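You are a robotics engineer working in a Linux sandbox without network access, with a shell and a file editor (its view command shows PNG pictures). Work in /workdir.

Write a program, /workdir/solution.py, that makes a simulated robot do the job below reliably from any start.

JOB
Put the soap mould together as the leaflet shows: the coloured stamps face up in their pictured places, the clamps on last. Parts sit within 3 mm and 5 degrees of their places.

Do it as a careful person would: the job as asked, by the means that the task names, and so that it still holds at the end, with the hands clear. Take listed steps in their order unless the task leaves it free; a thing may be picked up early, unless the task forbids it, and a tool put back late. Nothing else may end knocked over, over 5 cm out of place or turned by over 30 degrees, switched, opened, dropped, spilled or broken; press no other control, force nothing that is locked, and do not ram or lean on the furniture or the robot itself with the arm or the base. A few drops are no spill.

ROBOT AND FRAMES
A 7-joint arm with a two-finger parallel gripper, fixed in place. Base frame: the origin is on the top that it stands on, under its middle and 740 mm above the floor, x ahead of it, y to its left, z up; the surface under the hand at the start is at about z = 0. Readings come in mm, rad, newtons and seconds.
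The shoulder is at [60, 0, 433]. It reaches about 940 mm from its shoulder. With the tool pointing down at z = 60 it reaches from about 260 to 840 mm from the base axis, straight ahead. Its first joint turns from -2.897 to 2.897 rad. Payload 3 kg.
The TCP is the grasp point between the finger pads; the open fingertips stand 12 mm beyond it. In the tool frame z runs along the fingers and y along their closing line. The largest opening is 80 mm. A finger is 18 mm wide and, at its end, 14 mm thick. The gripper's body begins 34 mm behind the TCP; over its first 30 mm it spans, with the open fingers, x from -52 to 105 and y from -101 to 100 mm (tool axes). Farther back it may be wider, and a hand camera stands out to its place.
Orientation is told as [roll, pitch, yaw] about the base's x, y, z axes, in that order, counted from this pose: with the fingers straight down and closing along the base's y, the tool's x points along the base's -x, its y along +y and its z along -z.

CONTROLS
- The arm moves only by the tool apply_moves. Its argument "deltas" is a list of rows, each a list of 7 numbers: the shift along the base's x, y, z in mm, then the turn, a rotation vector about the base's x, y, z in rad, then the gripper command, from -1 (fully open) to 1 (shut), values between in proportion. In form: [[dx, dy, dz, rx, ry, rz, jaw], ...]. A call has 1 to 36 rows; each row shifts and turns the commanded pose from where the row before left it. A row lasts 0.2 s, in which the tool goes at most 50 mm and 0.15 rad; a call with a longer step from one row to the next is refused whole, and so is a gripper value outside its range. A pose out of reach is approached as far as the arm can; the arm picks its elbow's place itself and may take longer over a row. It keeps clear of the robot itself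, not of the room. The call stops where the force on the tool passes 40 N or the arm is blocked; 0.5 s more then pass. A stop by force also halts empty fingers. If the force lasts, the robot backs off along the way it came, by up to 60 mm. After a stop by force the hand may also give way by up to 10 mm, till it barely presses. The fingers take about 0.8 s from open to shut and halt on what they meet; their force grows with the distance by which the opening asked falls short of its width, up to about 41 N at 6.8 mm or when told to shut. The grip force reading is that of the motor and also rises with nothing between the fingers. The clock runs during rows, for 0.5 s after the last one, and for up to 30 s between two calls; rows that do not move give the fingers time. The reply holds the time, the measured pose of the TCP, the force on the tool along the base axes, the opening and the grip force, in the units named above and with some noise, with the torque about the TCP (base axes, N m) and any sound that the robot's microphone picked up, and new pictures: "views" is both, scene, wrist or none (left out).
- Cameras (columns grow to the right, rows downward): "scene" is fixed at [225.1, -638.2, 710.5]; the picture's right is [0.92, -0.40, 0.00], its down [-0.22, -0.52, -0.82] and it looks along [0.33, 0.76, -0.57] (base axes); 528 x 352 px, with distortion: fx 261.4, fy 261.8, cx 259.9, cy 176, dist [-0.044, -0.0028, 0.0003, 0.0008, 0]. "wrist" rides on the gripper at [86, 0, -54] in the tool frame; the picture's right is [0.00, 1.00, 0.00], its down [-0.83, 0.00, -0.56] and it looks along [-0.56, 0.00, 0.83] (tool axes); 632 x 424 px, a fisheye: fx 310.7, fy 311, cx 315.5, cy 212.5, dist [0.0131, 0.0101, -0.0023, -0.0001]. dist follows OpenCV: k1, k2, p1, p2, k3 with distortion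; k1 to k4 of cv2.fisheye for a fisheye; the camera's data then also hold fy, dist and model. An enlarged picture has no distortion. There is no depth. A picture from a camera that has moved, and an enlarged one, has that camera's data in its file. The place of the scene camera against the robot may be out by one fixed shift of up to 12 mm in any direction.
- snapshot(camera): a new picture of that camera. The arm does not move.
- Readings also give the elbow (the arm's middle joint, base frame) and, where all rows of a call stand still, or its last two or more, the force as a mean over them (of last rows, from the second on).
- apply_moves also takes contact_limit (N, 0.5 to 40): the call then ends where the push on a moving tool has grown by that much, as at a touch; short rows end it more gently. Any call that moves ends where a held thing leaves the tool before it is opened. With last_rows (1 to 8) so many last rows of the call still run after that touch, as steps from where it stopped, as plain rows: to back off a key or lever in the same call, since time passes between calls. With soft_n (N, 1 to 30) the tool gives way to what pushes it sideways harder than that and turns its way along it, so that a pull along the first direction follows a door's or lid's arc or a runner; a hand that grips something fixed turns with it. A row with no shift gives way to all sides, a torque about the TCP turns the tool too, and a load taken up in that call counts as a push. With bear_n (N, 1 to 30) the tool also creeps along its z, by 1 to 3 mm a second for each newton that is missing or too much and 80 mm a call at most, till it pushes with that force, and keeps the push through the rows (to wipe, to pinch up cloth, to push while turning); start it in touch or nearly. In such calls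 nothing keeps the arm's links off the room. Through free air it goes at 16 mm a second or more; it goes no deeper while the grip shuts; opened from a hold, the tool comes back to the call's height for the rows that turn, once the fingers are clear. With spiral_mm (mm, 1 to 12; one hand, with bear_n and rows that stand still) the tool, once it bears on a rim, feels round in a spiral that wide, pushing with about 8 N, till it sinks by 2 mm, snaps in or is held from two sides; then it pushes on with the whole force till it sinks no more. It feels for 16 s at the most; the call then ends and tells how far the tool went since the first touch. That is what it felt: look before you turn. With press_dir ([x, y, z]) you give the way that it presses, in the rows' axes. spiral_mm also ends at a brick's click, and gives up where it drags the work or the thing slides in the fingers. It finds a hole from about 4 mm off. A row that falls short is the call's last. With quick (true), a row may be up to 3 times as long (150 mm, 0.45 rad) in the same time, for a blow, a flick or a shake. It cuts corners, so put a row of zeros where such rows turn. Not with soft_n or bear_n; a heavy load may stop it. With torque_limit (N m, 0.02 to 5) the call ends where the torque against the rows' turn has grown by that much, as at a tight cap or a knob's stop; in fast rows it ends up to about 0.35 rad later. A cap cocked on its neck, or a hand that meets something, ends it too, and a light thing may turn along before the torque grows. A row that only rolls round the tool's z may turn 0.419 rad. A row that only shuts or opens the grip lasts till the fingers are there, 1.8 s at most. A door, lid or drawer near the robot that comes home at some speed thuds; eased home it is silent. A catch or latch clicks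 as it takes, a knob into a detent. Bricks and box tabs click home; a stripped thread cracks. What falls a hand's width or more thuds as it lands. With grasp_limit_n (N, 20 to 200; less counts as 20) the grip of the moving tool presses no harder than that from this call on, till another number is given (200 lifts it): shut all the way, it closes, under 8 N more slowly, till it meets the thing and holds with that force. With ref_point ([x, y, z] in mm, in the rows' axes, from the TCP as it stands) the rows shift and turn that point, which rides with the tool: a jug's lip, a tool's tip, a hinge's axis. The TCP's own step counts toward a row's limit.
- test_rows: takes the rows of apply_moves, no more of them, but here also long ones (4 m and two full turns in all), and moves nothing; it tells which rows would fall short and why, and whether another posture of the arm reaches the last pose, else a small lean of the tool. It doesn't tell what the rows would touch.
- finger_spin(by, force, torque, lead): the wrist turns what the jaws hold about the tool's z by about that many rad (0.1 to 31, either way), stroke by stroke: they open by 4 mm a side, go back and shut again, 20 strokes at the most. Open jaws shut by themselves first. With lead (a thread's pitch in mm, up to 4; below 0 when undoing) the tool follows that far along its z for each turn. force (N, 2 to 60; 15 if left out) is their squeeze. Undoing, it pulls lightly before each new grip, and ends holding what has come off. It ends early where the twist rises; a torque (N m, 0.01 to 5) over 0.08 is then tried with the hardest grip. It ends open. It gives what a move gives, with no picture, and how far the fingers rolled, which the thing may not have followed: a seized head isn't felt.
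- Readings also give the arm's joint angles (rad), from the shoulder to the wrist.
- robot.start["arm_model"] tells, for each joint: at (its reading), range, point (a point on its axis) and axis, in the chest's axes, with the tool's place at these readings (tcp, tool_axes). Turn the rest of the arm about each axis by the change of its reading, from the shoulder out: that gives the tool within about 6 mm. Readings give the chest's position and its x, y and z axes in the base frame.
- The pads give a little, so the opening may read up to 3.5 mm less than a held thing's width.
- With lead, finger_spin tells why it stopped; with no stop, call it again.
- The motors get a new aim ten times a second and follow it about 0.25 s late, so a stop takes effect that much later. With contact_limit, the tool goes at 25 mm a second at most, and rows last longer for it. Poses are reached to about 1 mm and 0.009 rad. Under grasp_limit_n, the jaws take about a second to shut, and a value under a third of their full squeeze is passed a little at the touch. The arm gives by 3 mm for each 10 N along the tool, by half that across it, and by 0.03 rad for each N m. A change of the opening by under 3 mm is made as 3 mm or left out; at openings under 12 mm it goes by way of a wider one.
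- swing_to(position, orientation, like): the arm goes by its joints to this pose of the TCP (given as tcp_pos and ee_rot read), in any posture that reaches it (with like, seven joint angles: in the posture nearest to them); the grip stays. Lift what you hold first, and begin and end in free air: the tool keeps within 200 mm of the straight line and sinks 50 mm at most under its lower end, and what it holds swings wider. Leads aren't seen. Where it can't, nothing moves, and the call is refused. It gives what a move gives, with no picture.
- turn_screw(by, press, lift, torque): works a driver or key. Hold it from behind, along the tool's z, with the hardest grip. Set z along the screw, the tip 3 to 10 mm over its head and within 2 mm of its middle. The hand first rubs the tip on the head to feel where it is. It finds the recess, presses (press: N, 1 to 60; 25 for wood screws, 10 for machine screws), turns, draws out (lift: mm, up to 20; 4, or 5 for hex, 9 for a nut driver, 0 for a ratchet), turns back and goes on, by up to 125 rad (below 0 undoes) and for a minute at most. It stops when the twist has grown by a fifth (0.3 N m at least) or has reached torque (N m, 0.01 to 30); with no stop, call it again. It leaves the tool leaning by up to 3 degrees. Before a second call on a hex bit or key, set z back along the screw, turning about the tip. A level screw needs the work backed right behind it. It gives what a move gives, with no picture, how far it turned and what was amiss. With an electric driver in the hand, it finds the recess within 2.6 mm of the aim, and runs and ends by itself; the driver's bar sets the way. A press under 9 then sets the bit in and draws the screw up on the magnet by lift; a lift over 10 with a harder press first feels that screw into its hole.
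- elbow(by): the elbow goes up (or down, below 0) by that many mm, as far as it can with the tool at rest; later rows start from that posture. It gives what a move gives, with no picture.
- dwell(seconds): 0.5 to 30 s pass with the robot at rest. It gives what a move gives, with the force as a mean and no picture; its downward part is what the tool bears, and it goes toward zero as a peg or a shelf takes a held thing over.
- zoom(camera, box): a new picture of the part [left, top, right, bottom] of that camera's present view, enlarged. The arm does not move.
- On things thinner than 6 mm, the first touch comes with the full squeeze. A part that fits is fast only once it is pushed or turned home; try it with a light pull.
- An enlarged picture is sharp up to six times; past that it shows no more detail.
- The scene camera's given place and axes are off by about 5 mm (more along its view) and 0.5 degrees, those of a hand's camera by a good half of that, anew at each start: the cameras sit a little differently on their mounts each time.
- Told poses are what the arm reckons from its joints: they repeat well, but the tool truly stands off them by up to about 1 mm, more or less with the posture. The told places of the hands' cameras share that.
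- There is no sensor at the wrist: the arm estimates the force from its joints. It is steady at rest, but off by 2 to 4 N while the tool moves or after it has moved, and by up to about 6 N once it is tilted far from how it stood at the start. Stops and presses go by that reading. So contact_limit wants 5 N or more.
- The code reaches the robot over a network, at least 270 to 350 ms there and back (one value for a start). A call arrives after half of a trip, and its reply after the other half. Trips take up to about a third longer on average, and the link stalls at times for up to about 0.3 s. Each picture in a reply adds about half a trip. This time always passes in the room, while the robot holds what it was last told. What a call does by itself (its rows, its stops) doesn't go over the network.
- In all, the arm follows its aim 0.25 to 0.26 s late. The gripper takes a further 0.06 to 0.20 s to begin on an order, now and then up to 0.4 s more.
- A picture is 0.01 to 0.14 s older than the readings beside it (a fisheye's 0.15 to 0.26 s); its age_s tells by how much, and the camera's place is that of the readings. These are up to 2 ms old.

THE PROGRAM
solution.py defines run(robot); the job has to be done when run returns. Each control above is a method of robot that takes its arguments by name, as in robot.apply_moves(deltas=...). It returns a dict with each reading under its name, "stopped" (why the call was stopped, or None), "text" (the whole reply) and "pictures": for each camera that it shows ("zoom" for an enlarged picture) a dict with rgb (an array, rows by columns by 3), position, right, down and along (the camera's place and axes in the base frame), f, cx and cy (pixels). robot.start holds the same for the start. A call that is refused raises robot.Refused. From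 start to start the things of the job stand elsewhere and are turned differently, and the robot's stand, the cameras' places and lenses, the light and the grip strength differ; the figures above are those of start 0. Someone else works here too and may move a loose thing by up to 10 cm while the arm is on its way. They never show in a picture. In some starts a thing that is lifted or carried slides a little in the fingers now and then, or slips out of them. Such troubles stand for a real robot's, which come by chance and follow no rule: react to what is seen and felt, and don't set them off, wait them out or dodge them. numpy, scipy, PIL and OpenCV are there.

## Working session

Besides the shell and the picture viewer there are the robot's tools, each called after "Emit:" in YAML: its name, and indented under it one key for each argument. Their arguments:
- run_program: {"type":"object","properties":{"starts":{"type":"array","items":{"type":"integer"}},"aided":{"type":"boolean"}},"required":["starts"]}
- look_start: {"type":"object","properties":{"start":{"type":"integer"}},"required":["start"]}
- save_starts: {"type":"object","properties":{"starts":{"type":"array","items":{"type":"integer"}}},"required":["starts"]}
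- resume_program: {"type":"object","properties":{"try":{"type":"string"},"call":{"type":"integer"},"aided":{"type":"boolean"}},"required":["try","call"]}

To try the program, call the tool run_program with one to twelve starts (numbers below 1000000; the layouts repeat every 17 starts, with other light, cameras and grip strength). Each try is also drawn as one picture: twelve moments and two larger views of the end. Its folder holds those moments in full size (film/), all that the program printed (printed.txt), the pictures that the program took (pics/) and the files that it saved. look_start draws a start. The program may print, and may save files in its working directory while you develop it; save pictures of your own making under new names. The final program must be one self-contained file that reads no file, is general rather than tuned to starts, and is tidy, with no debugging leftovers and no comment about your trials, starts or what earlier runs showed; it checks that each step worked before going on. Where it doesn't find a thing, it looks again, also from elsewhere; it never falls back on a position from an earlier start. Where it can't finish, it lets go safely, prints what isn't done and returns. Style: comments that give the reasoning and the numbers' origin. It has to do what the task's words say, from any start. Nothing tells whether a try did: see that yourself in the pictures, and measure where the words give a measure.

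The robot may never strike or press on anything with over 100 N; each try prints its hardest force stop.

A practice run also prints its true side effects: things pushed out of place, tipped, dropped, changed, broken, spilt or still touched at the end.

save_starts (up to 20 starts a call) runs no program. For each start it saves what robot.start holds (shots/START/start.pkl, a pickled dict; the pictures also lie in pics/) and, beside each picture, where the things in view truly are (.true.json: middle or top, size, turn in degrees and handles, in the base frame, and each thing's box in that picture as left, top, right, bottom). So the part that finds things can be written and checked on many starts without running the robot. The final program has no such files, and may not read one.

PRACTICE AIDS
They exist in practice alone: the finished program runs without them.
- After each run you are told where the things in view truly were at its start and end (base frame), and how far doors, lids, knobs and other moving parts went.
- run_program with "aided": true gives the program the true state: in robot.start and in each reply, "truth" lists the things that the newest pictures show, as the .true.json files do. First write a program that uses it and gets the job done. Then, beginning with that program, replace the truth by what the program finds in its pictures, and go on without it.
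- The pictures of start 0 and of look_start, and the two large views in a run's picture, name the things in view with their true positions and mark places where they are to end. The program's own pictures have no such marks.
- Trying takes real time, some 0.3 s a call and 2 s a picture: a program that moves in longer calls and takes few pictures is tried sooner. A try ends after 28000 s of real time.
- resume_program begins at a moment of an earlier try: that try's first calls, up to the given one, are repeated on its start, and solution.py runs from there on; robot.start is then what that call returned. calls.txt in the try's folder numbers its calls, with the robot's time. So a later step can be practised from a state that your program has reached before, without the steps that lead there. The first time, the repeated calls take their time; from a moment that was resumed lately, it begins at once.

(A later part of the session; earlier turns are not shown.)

View /workdir/tmp/end2.png

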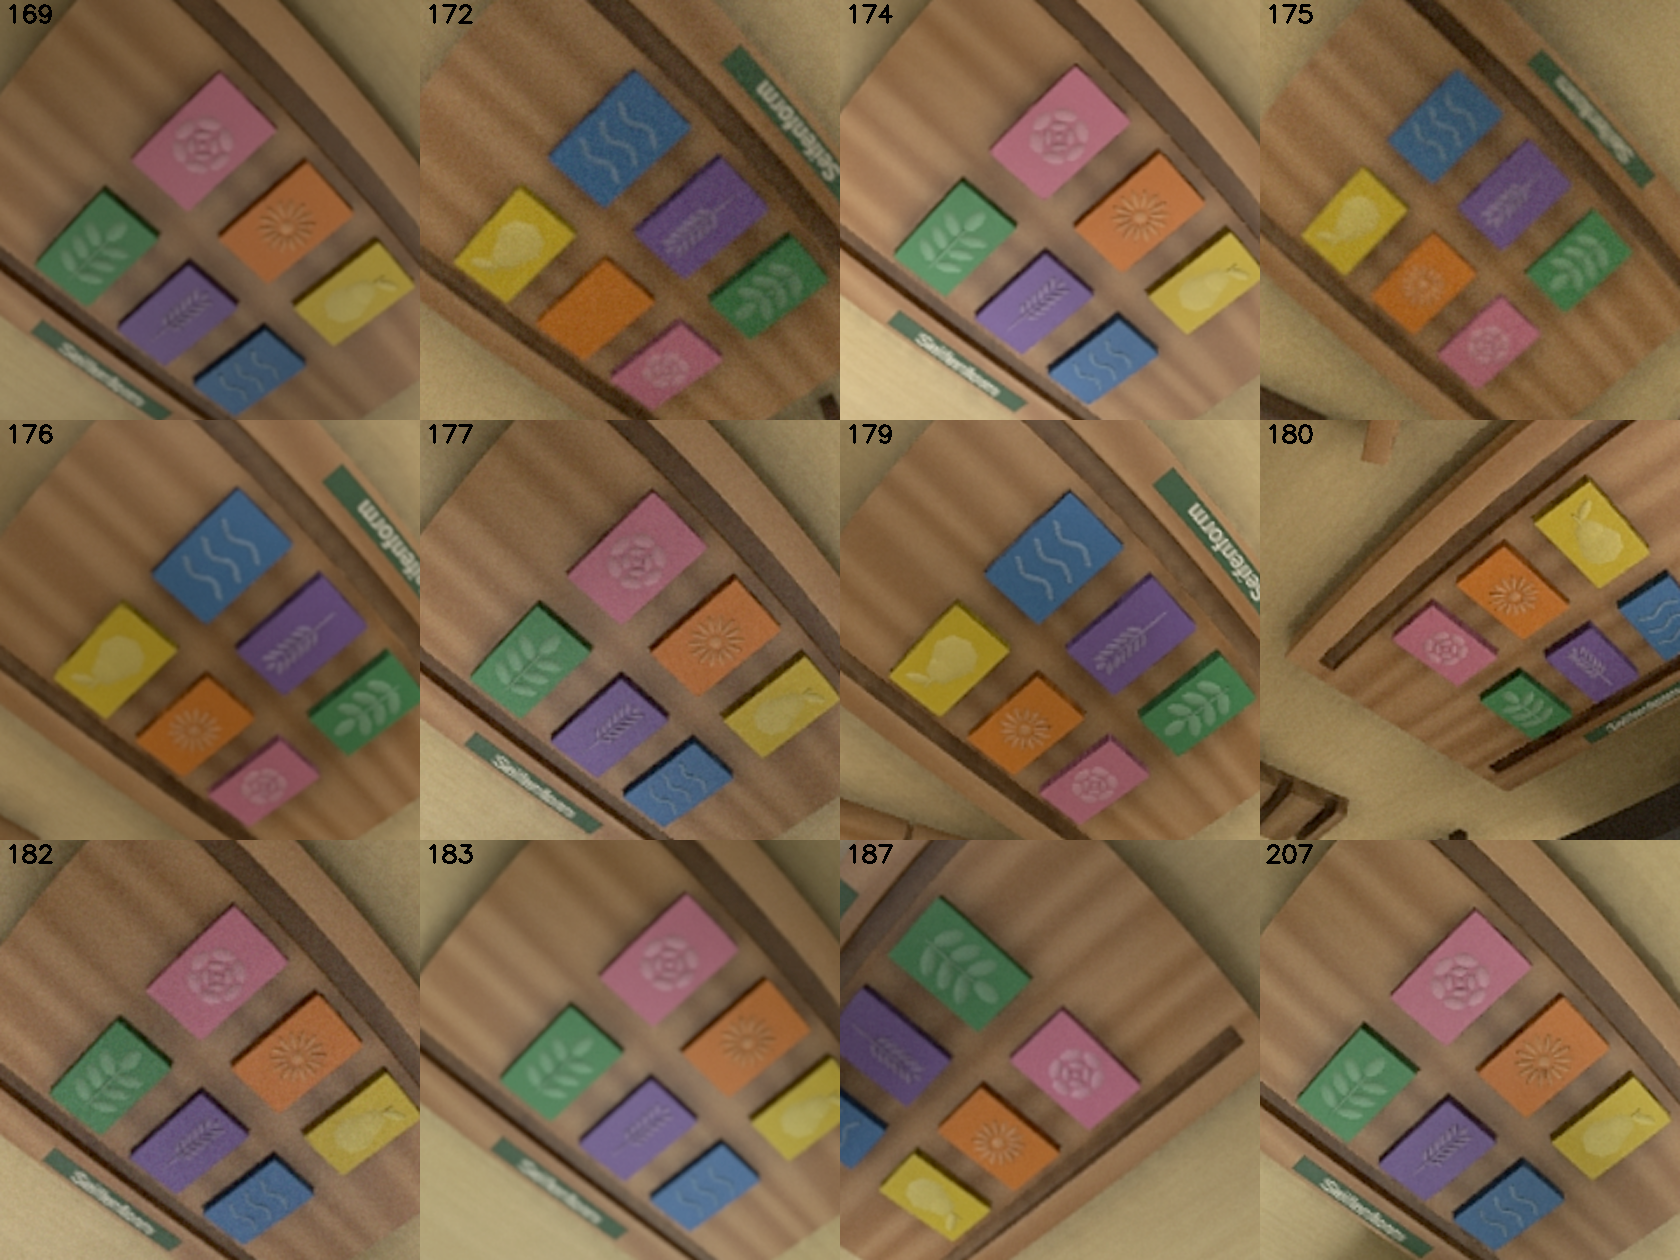

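```bash
cd /workdir && wc -l src/* solution.py && ls runs | tail -30
```

```text
    19 src/00_head.py
   221 src/10_geometry.py
   176 src/15_parts.py
   339 src/20_vision.py
   158 src/25_search.py
   265 src/27_room.py
   147 src/30_arm.py
   362 src/40_plan.py
   145 src/50_work.py
   719 src/60_parts.py
    10 src/90_job.py
    38 src/95_debug.py
  2531 solution.py
  5130 total
063_start167
063_start168
063_start171
063_start178
063_start181
063_start190
064_start1050
065_start1053
065_start1055
065_start1057
065_start1058
065_start1062
065_start1066
065_start1067
065_start1069
066_start1067
067_start1067
068_start1053
069_start169
069_start172
069_start174
069_start175
069_start176
069_start177
069_start179
069_start180
069_start182
069_start183
069_start187
069_start207
```

```bash
cd /workdir && cat src/15_parts.py && cat src/20_vision.py
```

```text
# ---------------------------------------------------------------- the parts
# Sizes were measured in enlarged pictures.  A part's x runs along its length,
# and its z is up when it sits in the mould.

THROUGH = (-999, 999)
THIN = 8.0                 # the dividers are thinner than this, all else is thicker
PLAY = 0.4                 # every groove is this much wider than its part, on each side
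MOULD_Y = 3.5              # the mould's middle lies behind the base's, away from the label
COLUMN, ROW = 56.0, 38.0   # pockets stand at x = 0 and +-COLUMN, y = +-ROW
SIDE_Y, END_X, CLAMP_X = 80.0, 88.0, 109.0
POCKET_DEPTH, GROOVE_DEPTH = 3.0, 8.0
SIDE_NOTCH, CLAMP_NOTCH = 10.0, 12.0


def slot(middle, width):
    return middle - width / 2 - PLAY, middle + width / 2 + PLAY


def rectangle(x0, x1, y0, y1, z):
    corners = [(x0, y0, z), (x1, y0, z), (x1, y1, z), (x0, y1, z)]
    return list(zip(corners, corners[1:] + corners[:1]))


def rest_shape(kind, length):
    return Shape((100, length, 20), [THROUGH + slot(y, w) + (SLOT_FLOOR - 10, 99) for y, w in SLOTS[kind]], 0.8)


# The rests' slots run along x: (y, thickness of the part that fits).
SLOTS = {'long rest': ((-96, 12), (-48, 12), (0, 4), (48, 12), (96, 12)),
         'short rest': ((-63, 4), (-21, 4), (21, 12), (63, 12))}
SLOT_FLOOR, SLOT_DEPTH = 6.0, 14.0
REST_OF = {'side': 'long rest', 'clamp': 'long rest', 'long divider': 'long rest', 'end': 'short rest', 'short divider': 'short rest'}
LABEL = (-50, 50, -104.5, -91.5)
SHAPES = {
    'base': Shape((280, 217, 24),
                  [slot(x, 36.4) + slot(MOULD_Y + y, 56.4) + (12 - POCKET_DEPTH, 99)
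                   for x in (-COLUMN, 0, COLUMN) for y in (-ROW, ROW)]
                  + [slot(0, 254) + slot(MOULD_Y + y, 12) + (12 - GROOVE_DEPTH, 99) for y in (-SIDE_Y, SIDE_Y)],
                  0.0, rectangle(*LABEL, 12)),
    'stamp': Shape((56, 36, 11), (), 0.5),      # +x points to the top of its motif
    # The grooves of sides and ends are in the +y face, which looks into the mould.
    'side': Shape((254, 12, 54),
                  [slot(s * END_X, 12) + (1 - PLAY, 99) + THROUGH for s in (-1, 1)]
                  + [slot(s * COLUMN / 2, 4) + (2 - PLAY, 99) + THROUGH for s in (-1, 1)]
                  + [slot(s * CLAMP_X, 12) + THROUGH + (27 - SIDE_NOTCH, 99) for s in (-1, 1)], 0.8),
    'end': Shape((158, 12, 46), [slot(0, 4) + (2 - PLAY, 99) + THROUGH], 0.8),
    'long divider': Shape((172, 4, 46), [slot(s * COLUMN / 2, 4) + THROUGH + (-PLAY, 99) for s in (-1, 1)], 0.8),
    'short divider': Shape((156, 4, 46), [slot(0, 4) + THROUGH + (-99, PLAY)], 0.8),
    'clamp': Shape((208, 12, 28), [slot(s * SIDE_Y, 12) + THROUGH + (-99, CLAMP_NOTCH - 14) for s in (-1, 1)], 0.8),
    'long rest': rest_shape('long rest', 228),
    'short rest': rest_shape('short rest', 162),
    'leaflet': Shape((420, 1, 303)),
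}
# The leaflet's sheet against the middle of its foot line: it leans back by 31 degrees.
LEAFLET_LEAN = pose((0, 78, 131), turn(0, -31 * DEG))
# Its prop comes down 193 mm behind that line; the room between the two is drawn filled.
SHAPES['leaflet'].boxes += Boxes.spanning((-215, 215, 50, 200, 0, 75), (-215, 215, 120, 200, 0, 190)).at(inverse(LEAFLET_LEAN))
MATERIAL_OF = {'base': 'wood', 'side': 'wood', 'end': 'wood', 'clamp': 'dark', 'long divider': 'white',
               'short divider': 'white', 'long rest': 'rest', 'short rest': 'rest', 'leaflet': 'white'}


class Thing:
    """Something in the room whose pose is known or supposed.  It may ride on the base or the arm."""

    def __init__(self, kind, frame, colour=None, free=False):
        self.kind, self.colour = kind, colour
        self.free = free                         # whether it is not known to stand on the table or in a slot
        self.carrier, self.local = None, frame
        self.shape = SHAPES[kind]
        self.material = colour or MATERIAL_OF[kind]
        self.score = 1.0                         # how well the pictures bear it out

    @property
    def pose(self):
        return self.local if self.carrier is None else self.carrier.pose @ self.local

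    @pose.setter
    def pose(self, frame):
        self.local = frame if self.carrier is None else inverse(self.carrier.pose) @ frame

    def ride(self, carrier):
        frame, self.carrier = self.pose, carrier
        self.pose = frame

    @property
    def name(self):
        return f'{self.colour} {self.kind}' if self.colour else self.kind

    @property
    def boxes(self):
        return self.shape.boxes.at(self.pose)

    @property
    def hull(self):
        return self.shape.hull.at(self.pose)


def boxes_of(things):
    return sum((thing.boxes for thing in things), Boxes())


# For each kind: the heights over its seat at which it passes a rim, and the height at which it is let go to slide home.
# A side sticks once it is tipped by 6 degrees.  An end or divider would tip it so if it were held 1 mm off
# under 3 mm up, or if it fell askew from over 8 mm.  Under 5 mm the fingers round a clamp would meet the mould's end.
RIMS = {'stamp': ((POCKET_DEPTH,), -.5), 'side': ((GROOVE_DEPTH,), .5), 'end': ((46,), 6), 'long divider': ((46,), 6),
        'short divider': ((46, 23), 6), 'clamp': ((SIDE_NOTCH + CLAMP_NOTCH, CLAMP_NOTCH), 5)}
WAYS_UP = (turn(1, -math.pi / 2), turn(0, math.pi / 2), np.eye(3))      # these bring a part's x, y or z upward
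# Three motifs have a top: it is raised at these points (x, +-y) and flat at those opposite.
# The rose, the daisy and the waves look the same either way round.
MOTIF_MARKS = {'yellow': ((-7, 9), (-9, 8), (-11, 7.5)),        # the pear's belly
               'green': ((19, 2), (20, 2), (21, 1.8)),          # the sprig's top leaf
               'purple': ((12, 4), (15.5, 4), (19, 4))}         # the lavender's upper blossoms


class Place:
    """Where a part fits into a holder, with the seats (in the holder's frame) that it may take there."""

    def __init__(self, holder, kind, seats, colour=None, rims=None):
        self.holder, self.kind, self.seats, self.colour = holder, kind, seats, colour
        self.rims, self.drop = rims or RIMS[kind]
        self.name = f'{colour} {kind}' if colour else kind
        self.part = None
        self.eased = False                       # whether a part was set down for it, to get a better grip
        self.tried = None                        # the target at which a part is, or may be
        self.nudges = self.balks = 0             # how often a part was righted here, and how often one did not go in


def leaflet_steps(base):
    """The places in the leaflet's order, step by step.  Seen from the label, +x is right and +y is back."""
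    def place(kind, x, y, bottom, yaws, colour=None):
        seats = [pose((x, MOULD_Y + y, 12 + bottom + SHAPES[kind].size[2] / 2), turn(2, yaw * DEG)) for yaw in yaws]
        if kind == 'end':                        # its groove runs right through, so either edge may be up
            seats.append(seats[0] @ pose(rotation=turn(1, math.pi)))
        return Place(base, kind, seats, colour)

    stamps = [[place('stamp', x, y, -POCKET_DEPTH, [90] if colour in MOTIF_MARKS else [90, -90], colour)
               for x, colour in zip((-COLUMN, 0, COLUMN), colours)]
              for y, colours in ((ROW, ('pink', 'orange', 'yellow')), (-ROW, ('green', 'purple', 'blue')))]
    return stamps + [
        [place('side', 0, s * SIDE_Y, -GROOVE_DEPTH, [90 + s * 90]) for s in (1, -1)],
        [place('end', s * END_X, 0, 0, [s * 90]) for s in (-1, 1)],
        [place('long divider', 0, 0, 0, [0, 180])],
        [place('short divider', s * COLUMN / 2, 0, 0, [90, -90]) for s in (-1, 1)],
        [place('clamp', s * CLAMP_X, 0, 46 - SIDE_NOTCH - CLAMP_NOTCH, [90, -90]) for s in (-1, 1)]]


# ---------------------------------------------------------------- the hand
# Outline in the tool frame (z along the fingers), from the data sheet and
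# from enlarged scene pictures of the hand.

CAMERA_BOX = Boxes([93, 0, -66], turn(1, -34.2 * DEG), [14.5, 15, 14.5])
HAND_BODY = (Boxes.spanning((-21, 21, -101, 101, -48, -34), (-32, 32, -104, 104, -128, -48),
                            (-55, -29, -19, 19, -86, -46), (-46, 46, -94, 46, -200, -113), (-45, 45, -45, 45, -295, -200))
             + Boxes([56, 0, -83], turn(1, -23 * DEG), [28, 8, 7]))


def finger_boxes(opening):
    """Pads (18 x 15 mm) and the outward cranks above them."""
    y = opening / 2
    return Boxes.spanning(*[(-x, x, s * (y + y0), s * (y + y1), z0, z1) for s in (-1, 1)
                            for x, y0, y1, z0, z1 in ((9, 0, 15, -7, 12), (9.5, 6, 21, -16, -7),
                                                      (10.5, 10, 27, -34, -16))])


def column(x, radius, bottom, top):
    """Six crossed boxes make a round column on the x axis."""
    return Boxes([[x, 0, (bottom + top) / 2]] * 6, [turn(2, k * 30 * DEG) for k in range(6)],
                 [[radius, radius * math.tan(15 * DEG), (top - bottom) / 2]] * 6)


PLATE = (-200, 146, -130, 215)             # it carries the robot, and overhangs the table from 64 mm up
UNDER_PLATE = Boxes.spanning(PLATE + THROUGH)
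# The plate with its pole and its pedestal, and the robot's foot, as wide as the arm keeps off it.
ROBOT = (Boxes.spanning(PLATE + (64, 100), (-195, -135, 142, 202, 100, 1000))
         + column(0, 110, -20, 64) + column(60, 91, 100, 440))

# ---------------------------------------------------------------- pictures

class Camera:
    """How a camera truly sits against its told place, in its own axes."""

    def __init__(self):
        self.offset = np.eye(4)
        self.table = None                        # the table's colour as this camera sees it


class View:
    """One picture, with the means to project into it."""

    def __init__(self, picture, camera, screen=None):
        self.camera, self.lens, self.rgb = camera, picture, picture['rgb']
        self.screen = screen or Boxes()          # parts of the robot that stand in the picture
        left, _, right = np.linalg.svd(np.array([picture[k] for k in ('right', 'down', 'along')], float).T)
        self.told = pose(picture['position'], left @ right)
        self.error = np.eye(4)                   # what the arm's reckoning is off by, for this picture
        # Logarithms make an edge in shade as strong as one in the light.
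        self.log = np.log(cv2.GaussianBlur(self.rgb.astype(np.float32), (0, 0), 0.7) + 20)

    @property
    def frame(self):
        return self.told @ self.error @ self.camera.offset

    @property
    def eye(self):
        return self.frame[:3, 3]

    def project(self, points):
        """Pixel positions; points outside the lens's field get positions outside the picture."""
        local = apply(inverse(self.frame), points)
        x, y, z = local[..., 0], local[..., 1], local[..., 2]
        model, k = self.lens.get('model'), self.lens.get('dist')
        side = np.hypot(x, y) + 1e-9
        if model == 'fisheye':
            angle = np.arctan2(side, z)
            square = np.minimum(angle, 1.3) ** 2
            scale = angle * (1 + square * (k[0] + square * (k[1] + square * (k[2] + square * k[3])))) / side
            scale = np.where(angle < 1.1, scale, 10 / side)     # the picture's corners are black
            x, y = x * scale, y * scale
        else:
            z = np.maximum(z, side / 3)
            x, y = x / z, y / z
            if model == 'radial':
                square = np.minimum(x * x + y * y, 2.5)
                scale = 1 + square * (k[0] + square * (k[1] + square * k[4]))
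                x, y = (x * scale + 2 * k[2] * x * y + k[3] * (square + 2 * x * x),
                        y * scale + 2 * k[3] * x * y + k[2] * (square + 2 * y * y))
        # A plain picture's cx and cy count from its corner, an enlarged one's from its first pixel's middle.
        return np.stack([self.lens['f'] * x + self.lens['cx'],
                         self.lens.get('fy', self.lens['f']) * y + self.lens['cy']], -1) - (.5 if model else 0)

    def holds(self, pixels, margin=2):
        height, width = self.rgb.shape[:2]
        return ((pixels > margin) & (pixels < np.array([width, height]) - 1 - margin)).all(-1)

    def shows(self, points, blockers):
        seen = self.holds(self.project(points))
        seen[seen] = ~(blockers + self.screen).hide(self.eye, points[seen])
        return seen


def sample(image, pixels):
    """Bilinear values of an image at an array of pixel positions."""
    flat = pixels.reshape(-1, 2).astype(np.float32)
    count = len(flat)
    rows = np.zeros((count // 1024 + 1, 1024, 2), np.float32)      # remap takes no very long rows
    rows.reshape(-1, 2)[:count] = flat
    values = cv2.remap(image, rows, None, cv2.INTER_LINEAR, borderMode=cv2.BORDER_REPLICATE)
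    return values.reshape((-1,) + image.shape[2:])[:count].reshape(pixels.shape[:-1] + image.shape[2:])


# ---------------------------------------------------------------- colours
# A colour is (log red - log green, log green - log blue, log green).  Counted from the table's
# colour it hardly depends on the light or the camera.  For each material: middle and spread.
MATERIALS = {
    'table': ((0, 0, -.1), (.02, .035, .35)),
    'wood': ((.15, .02, -.4), (.03, .045, .3)),
    'rest': ((.08, -.03, -.7), (.025, .04, .25)),
    'dark': ((.07, -.1, -.9), (.03, .05, .25)),
    'white': ((-.1, -.26, -.05), (.04, .07, .35)),
    'pink': ((.3, -.46, -.25), (.1, .08, .35)),
    'orange': ((.35, .23, -.3), (.06, .11, .35)),
    'yellow': ((0, .48, .1), (.04, .16, .35)),
    'green': ((-.48, -.02, 0), (.12, .08, .35)),
    'purple': ((.07, -.74, -.5), (.06, .12, .35)),
    'blue': ((-.45, -.64, -.3), (.12, .1, .35)),
}
# Shade makes the three browns look like each other: (material, what it may look like, how likely on an
# upright face and on a top).  A rest's top is full of dark slots.
SHADED = (('wood', 'rest', .7, .2), ('wood', 'dark', .45, .1), ('rest', 'dark', .7, .7), ('dark', 'rest', .6, .3))


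def colours_of(log):
    return np.stack([log[..., 0] - log[..., 1], log[..., 1] - log[..., 2], log[..., 1]], -1)


def table_colour(views):
    """The commonest warm colour in the pictures; floor, walls and paper are greyer than that."""
    colours = np.concatenate([colours_of(view.log[::4, ::4]).reshape(-1, 3) for view in views])
    colours = colours[colours[:, 1] > .23]
    counts, reds, greens = np.histogram2d(colours[:, 0], colours[:, 1], 60, [(-.15, .45), (.2, .8)])
    i, j = np.unravel_index(cv2.GaussianBlur(counts, (0, 0), 1.5).argmax(), counts.shape)
    near = np.hypot(colours[:, 0] - reds[i] - .005, colours[:, 1] - greens[j] - .005) < .04
    return np.median(colours[near], 0)


def likenesses(log, table):
    """For each material, how well (0 to 1) it explains the pixels against the material that does so best."""
    colours = colours_of(log) - table
    misfit = {name: (((colours - np.float32(middle)) / np.float32(spread)) ** 2).sum(-1)
              for name, (middle, spread) in MATERIALS.items()}
    least = np.minimum(np.min(list(misfit.values()), 0), 12)     # beyond 3.5 sigma it is none of them
    return {name: np.exp(.5 * (least - value)) for name, value in misfit.items()}


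def in_shade(like, material, top=False):
    """The likeness to a material, allowing for shade."""
    return np.max([like[material]] + [chances[top] * like[other] for name, other, *chances in SHADED if name == material], 0)


# ---------------------------------------------------------------- fitting models to edges

EDGE_STEP = 0.5        # px between the samples of a profile across an edge
EDGE_SPACING = 9       # px between the profiles along an edge
EDGE_FLOOR = 0.011     # log contrast per px that grain and wood figure reach by themselves


class EdgeProbe:
    """Contrast profiles across the edges that one view should show of one thing."""

    def __init__(self, thing, view, blockers, reach):
        self.thing, self.view = thing, view
        points, along, edge = self._choose_points(blockers)
        self.count, self.points, self.edge = len(points), points, edge
        self.agreed = None                       # for each point, how clearly a fit has found its edge
        if not self.count:
            return
        world = apply(thing.pose, points)
        self.pixels = view.project(world)
        slopes = np.stack([view.project(world + .1 * axis) - self.pixels for axis in np.eye(3)], -1) / .1
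        tangent = unit((slopes @ (along @ thing.pose[:3, :3].T)[..., None])[..., 0])
        self.normal = tangent[:, ::-1] * [1, -1]
        self.slope = (self.normal[:, None] @ slopes)[:, 0]           # px across the edge per mm
        self.scale = np.linalg.norm(self.slope, axis=1)
        # From close by a rounded edge is many pixels wide, so it is sampled more coarsely.
        self.step = EDGE_STEP * np.clip(self.scale / 3, 1, 4)[:, None]
        span = math.ceil(np.clip(np.median((reach * self.scale + 1.5) / self.step[:, 0]), 6, 120))
        self.offsets = np.arange(-span, span + 1) * self.step
        across = np.arange(-span - 3, span + 4) * self.step
        grid = (self.pixels[:, None, None] + across[:, :, None, None] * self.normal[:, None, None]
                + np.linspace(-.4, .4, 5)[:, None] * EDGE_SPACING * tangent[:, None, None])
        profile = sample(view.log, grid).mean(2)
        profile = (profile[:, :-2] + 2 * profile[:, 1:-1] + profile[:, 2:]) / 4
        change = (profile[:, 4:] - profile[:, :-4]) / (4 * EDGE_STEP)
        # Wood on wood often differs in hue alone, so hue counts double.
        grey = change.mean(2, keepdims=True)
        self.contrast = np.sqrt(grey[..., 0] ** 2 + 4 * ((change - grey) ** 2).mean(2))
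        # On the logarithms a blurred step would seem to lie towards its dark side.
        self.steepness = self.contrast * np.exp(profile.mean(2))[:, 2:-2]
        # A stamp's own edges have its colour on one side; those of its pocket, close by, have not.
        self.own = np.ones(self.contrast.shape)
        if thing.colour:
            like = likenesses(profile, view.camera.table)[thing.colour]
            self.own = .15 + .85 * np.maximum(like[:, 4:], like[:, :-4])
        # The points of one edge share their errors, so a long edge counts as a few only.
        self.share = 1 / np.sqrt(np.maximum(1, np.bincount(edge)[edge] / 3))

    def _choose_points(self, blockers):
        shape, frame, view = self.thing.shape, self.thing.pose, self.view
        eye = apply(inverse(frame), view.eye)
        start, end = shape.edge_ends[:, 0], shape.edge_ends[:, 1]
        length = np.linalg.norm(end - start, axis=1)
        direction = (end - start) / length[:, None]
        nearest = start + direction * np.clip(((eye - start) * direction).sum(1), 0, length)[:, None]
        step = np.maximum(np.linalg.norm(nearest - eye, axis=1), 40) * EDGE_SPACING / view.lens['f']
        counts = np.maximum(1, ((length - 2 * shape.rounding) / step).astype(int))
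        edge = np.repeat(np.arange(len(counts)), counts)
        part = (np.arange(len(edge)) - (np.cumsum(counts) - counts)[edge] + .5) / counts[edge]
        points = start[edge] + (end - start)[edge] * part[:, None]
        along, faces, sense = direction[edge], shape.edge_faces[edge], shape.edge_sense[edge]
        to_eye = unit(eye - points)
        facing = (faces @ to_eye[..., None])[..., 0]
        sideways = np.linalg.norm(np.cross(to_eye, along), axis=1)
        pixel_length = length[edge] * sideways * view.lens['f'] / np.linalg.norm(eye - points, axis=1)
        # Where an edge runs away from the eye, its points are thinned to an even spacing in the picture.
        strides = np.cumsum(np.minimum(pixel_length / counts[edge] / EDGE_SPACING * 1.3, 1))
        # Of a face that is seen at a glancing angle only the outline counts: its inner edge is faint and close to that.
        outline = (sense > 0) & (facing.min(1) <= 0) & (facing.max(1) > 0)
        keep = ((outline | (facing.min(1) > .12)) & (np.diff(np.floor(strides + .5), prepend=0) > 0)
                & (sideways > .1) & (pixel_length > .8 * EDGE_SPACING))
        # A rounded edge shows where the sight line grazes it, or else along its crown.
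        crown = unit(faces.sum(1))
        graze = unit(np.cross(to_eye, along))
        graze *= np.sign((graze * crown).sum(1))[:, None]
        outward = np.where(outline[:, None], graze, crown)
        clear = points + .4 * crown
        points = points + shape.rounding * (sense > 0)[:, None] * (outward - faces.sum(1))
        keep[keep] = view.holds(view.project(apply(frame, points[keep])), 5)
        keep[keep] = view.shows(apply(frame, clear[keep]), blockers + self.thing.boxes)
        return points[keep], along[keep], edge[keep]

    def jacobian(self, frame, world):
        """Pixels across each edge per twist of a frame that carries the points."""
        slope = self.slope @ frame[:3, :3]
        return np.c_[slope, np.cross(apply(inverse(frame), world), slope)]

    def peaks(self):
        """Offsets and strengths (0 to 1) of the four clearest steps in each profile."""
        before, middle, after = self.steepness[:, :-2], self.steepness[:, 1:-1], self.steepness[:, 2:]
        height = (self.contrast * (self.contrast > EDGE_FLOOR) * self.own)[:, 1:-1] * (middle >= before) * (middle > after)
        best = np.argsort(-height, axis=1)[:, :4]
        fraction = (before - after) / (2 * np.minimum(before - 2 * middle + after, -1e-9))
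        offset = np.take_along_axis(self.offsets[:, 1:-1] + self.step * fraction.clip(-1, 1), best, 1)
        height = np.take_along_axis(height, best, 1)
        # Sharpening rings a strong edge with weak ones; they count for little.
        return offset, height / (height + 2 * EDGE_FLOOR) * np.sqrt(height / (height[:, :1] + 1e-9))


class Unknown:
    """A pose that a fit may change, and how far (one sigma for each twist axis) it may be off."""

    def __init__(self, owner, field, sigma):
        self.owner, self.field, self.sigma = owner, field, np.maximum(sigma, 1e-6)
        self.prior = self.value

    @property
    def value(self):
        return getattr(self.owner, self.field)

    def move(self, twist):
        setattr(self.owner, self.field, nudged(self.value, twist))


def fit(things, views, unknowns, others=(), reaches=(4, 1.5, .8)):
    """Moves the unknowns till the things' edges lie on those in the views.

    reaches: how far (mm) to search for the edges, round by round.  Returns the last probes.
    """
    index = {id(unknown.owner): 6 * n for n, unknown in enumerate(unknowns)}
    stiffness = np.concatenate([unknown.sigma for unknown in unknowns]) ** -2.0
    probes = []
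    for reach in reaches:
        probes = []
        for thing in things:
            blockers = boxes_of(t for t in (*things, *others) if t is not thing)
            probes += [EdgeProbe(thing, view, blockers, reach) for view in views]
        probes = [probe for probe in probes if probe.count]
        if not probes:
            break
        rows = []
        for probe in probes:
            world, view = apply(probe.thing.pose, probe.points), probe.view
            block = np.zeros((probe.count, len(stiffness)))
            moving = [(thing, thing.pose, 1) for thing in (probe.thing, probe.thing.carrier) if thing]
            for owner, frame, sign in moving + [(view.camera, view.frame, -1), (view, view.told @ view.error, -1)]:
                if id(owner) in index:
                    block[:, index[id(owner)]:index[id(owner)] + 6] = sign * probe.jacobian(frame, world)
            rows.append(block)
        jacobian = np.concatenate(rows)
        offset, strength = (np.concatenate(part) for part in zip(*(probe.peaks() for probe in probes)))
        scale = np.concatenate([probe.scale for probe in probes])
        share = np.concatenate([probe.share for probe in probes])
        noise = np.hypot(.35, .12 * scale)             # px: the picture's and the model's own error
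        drift = np.concatenate([twist_between(unknown.prior, unknown.value) for unknown in unknowns])
        twist = np.zeros(len(stiffness))
        # The gate narrows step by step, so that each point settles on the step that agrees with the rest.
        for gate in np.geomspace(reach / 2, reach / 12, 10):
            width = np.hypot(gate * scale, noise)[:, None]
            miss = offset - (jacobian @ twist)[:, None]
            belief = strength * np.exp(-.5 * (miss / width) ** 2)
            best = belief.argmax(1)[:, None]
            weight = np.take_along_axis(belief, best, 1)[:, 0] * share / noise ** 2
            target = np.take_along_axis(offset, best, 1)[:, 0]
            twist = np.linalg.solve(jacobian.T @ (weight[:, None] * jacobian) + np.diag(stiffness),
                                    jacobian.T @ (weight * target) - stiffness * drift)
        for n, unknown in enumerate(unknowns):
            unknown.move(twist[6 * n:6 * n + 6])
        miss = offset - (jacobian @ twist)[:, None]
        agreed = (strength * (abs(miss) < 2.5 * noise[:, None])).max(1)
        for probe, part in zip(probes, np.split(agreed, np.cumsum([probe.count for probe in probes])[:-1])):
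            probe.agreed = part
    return probes


def agreement(thing, probes):
    """The share (0 to 1) of the thing's visible edges that a fit has found."""
    probes = [probe for probe in probes if probe.thing is thing]
    if sum(probe.count for probe in probes) < 8:
        return 0.0
    # Each direction of edges has a say of its own: else the long ones would outvote a plank's ends.
    direction = np.concatenate([abs(np.diff(thing.shape.edge_ends[probe.edge], axis=1)[:, 0]).argmax(1) for probe in probes])
    share = np.concatenate([probe.share for probe in probes])
    return np.average(np.concatenate([probe.agreed for probe in probes]),
                      weights=share / np.sqrt(np.bincount(direction, share)[direction] + 3))


def refine(thing, views, others, reaches):
    """Fits one thing and returns the agreement.  Unless it is free, it only slides and turns on what it stands on."""
    level, shift = (abs(thing.pose[2, :3]) < .7) * (not thing.free), reaches[0] / 2
    spin = min(shift / thing.shape.size.max() * 2, .06)
    sigma = np.r_[np.where(level | thing.free, shift, .5), np.where(level, .003, spin)]
    return agreement(thing, fit([thing], views, [Unknown(thing, 'local', sigma)], others, reaches))


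# ---------------------------------------------------------------- motifs

MOTIF_CONTRAST = .07   # half of what the faintest motif shows against its face


def paleness(stamp, view, points):
    """The raised motif is paler than the stamp's face, in light and shade alike."""
    on_top = np.c_[points, np.full(len(points), np.sign(stamp.pose[2, 2]) * stamp.shape.size[2] / 2)]
    values = sample(view.log, view.project(apply(stamp.pose, on_top)))
    return values.min(1) - values.max(1)


def own_colour(stamp, views, blockers):
    """The share of a level stamp's top that has the stamp's colour in the views."""
    top = apply(stamp.pose, [(x, y, 6) for x in range(-24, 25, 6) for y in range(-14, 15, 7)])
    colours = np.concatenate([sample(view.log, view.project(top))[view.shows(top, blockers)] for view in views])
    return likenesses(colours, views[0].camera.table)[stamp.colour].sum() / max(len(colours), 1)


def turn_to_motif(stamp, view):
    """Turns the model of a flat-lying stamp so that its motif is where the picture shows it."""
    field = np.array(list(itertools.product(np.arange(-20, 21), np.arange(-12, 13))))
    plain = np.percentile(paleness(stamp, view, field), [40, 94])
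    face_up = plain[1] - plain[0] > MOTIF_CONTRAST
    if face_up != (stamp.pose[2, 2] > 0):
        stamp.pose = stamp.pose @ pose(rotation=turn(0, math.pi))
    if face_up and stamp.colour in MOTIF_MARKS:
        marks = np.array([(x + dx, s * y) for x, y in MOTIF_MARKS[stamp.colour] for s in (-1, 1) for dx in (-1, 0, 1)])
        if paleness(stamp, view, marks).mean() < paleness(stamp, view, -marks).mean():
            stamp.pose = stamp.pose @ pose(rotation=turn(2, math.pi))
```

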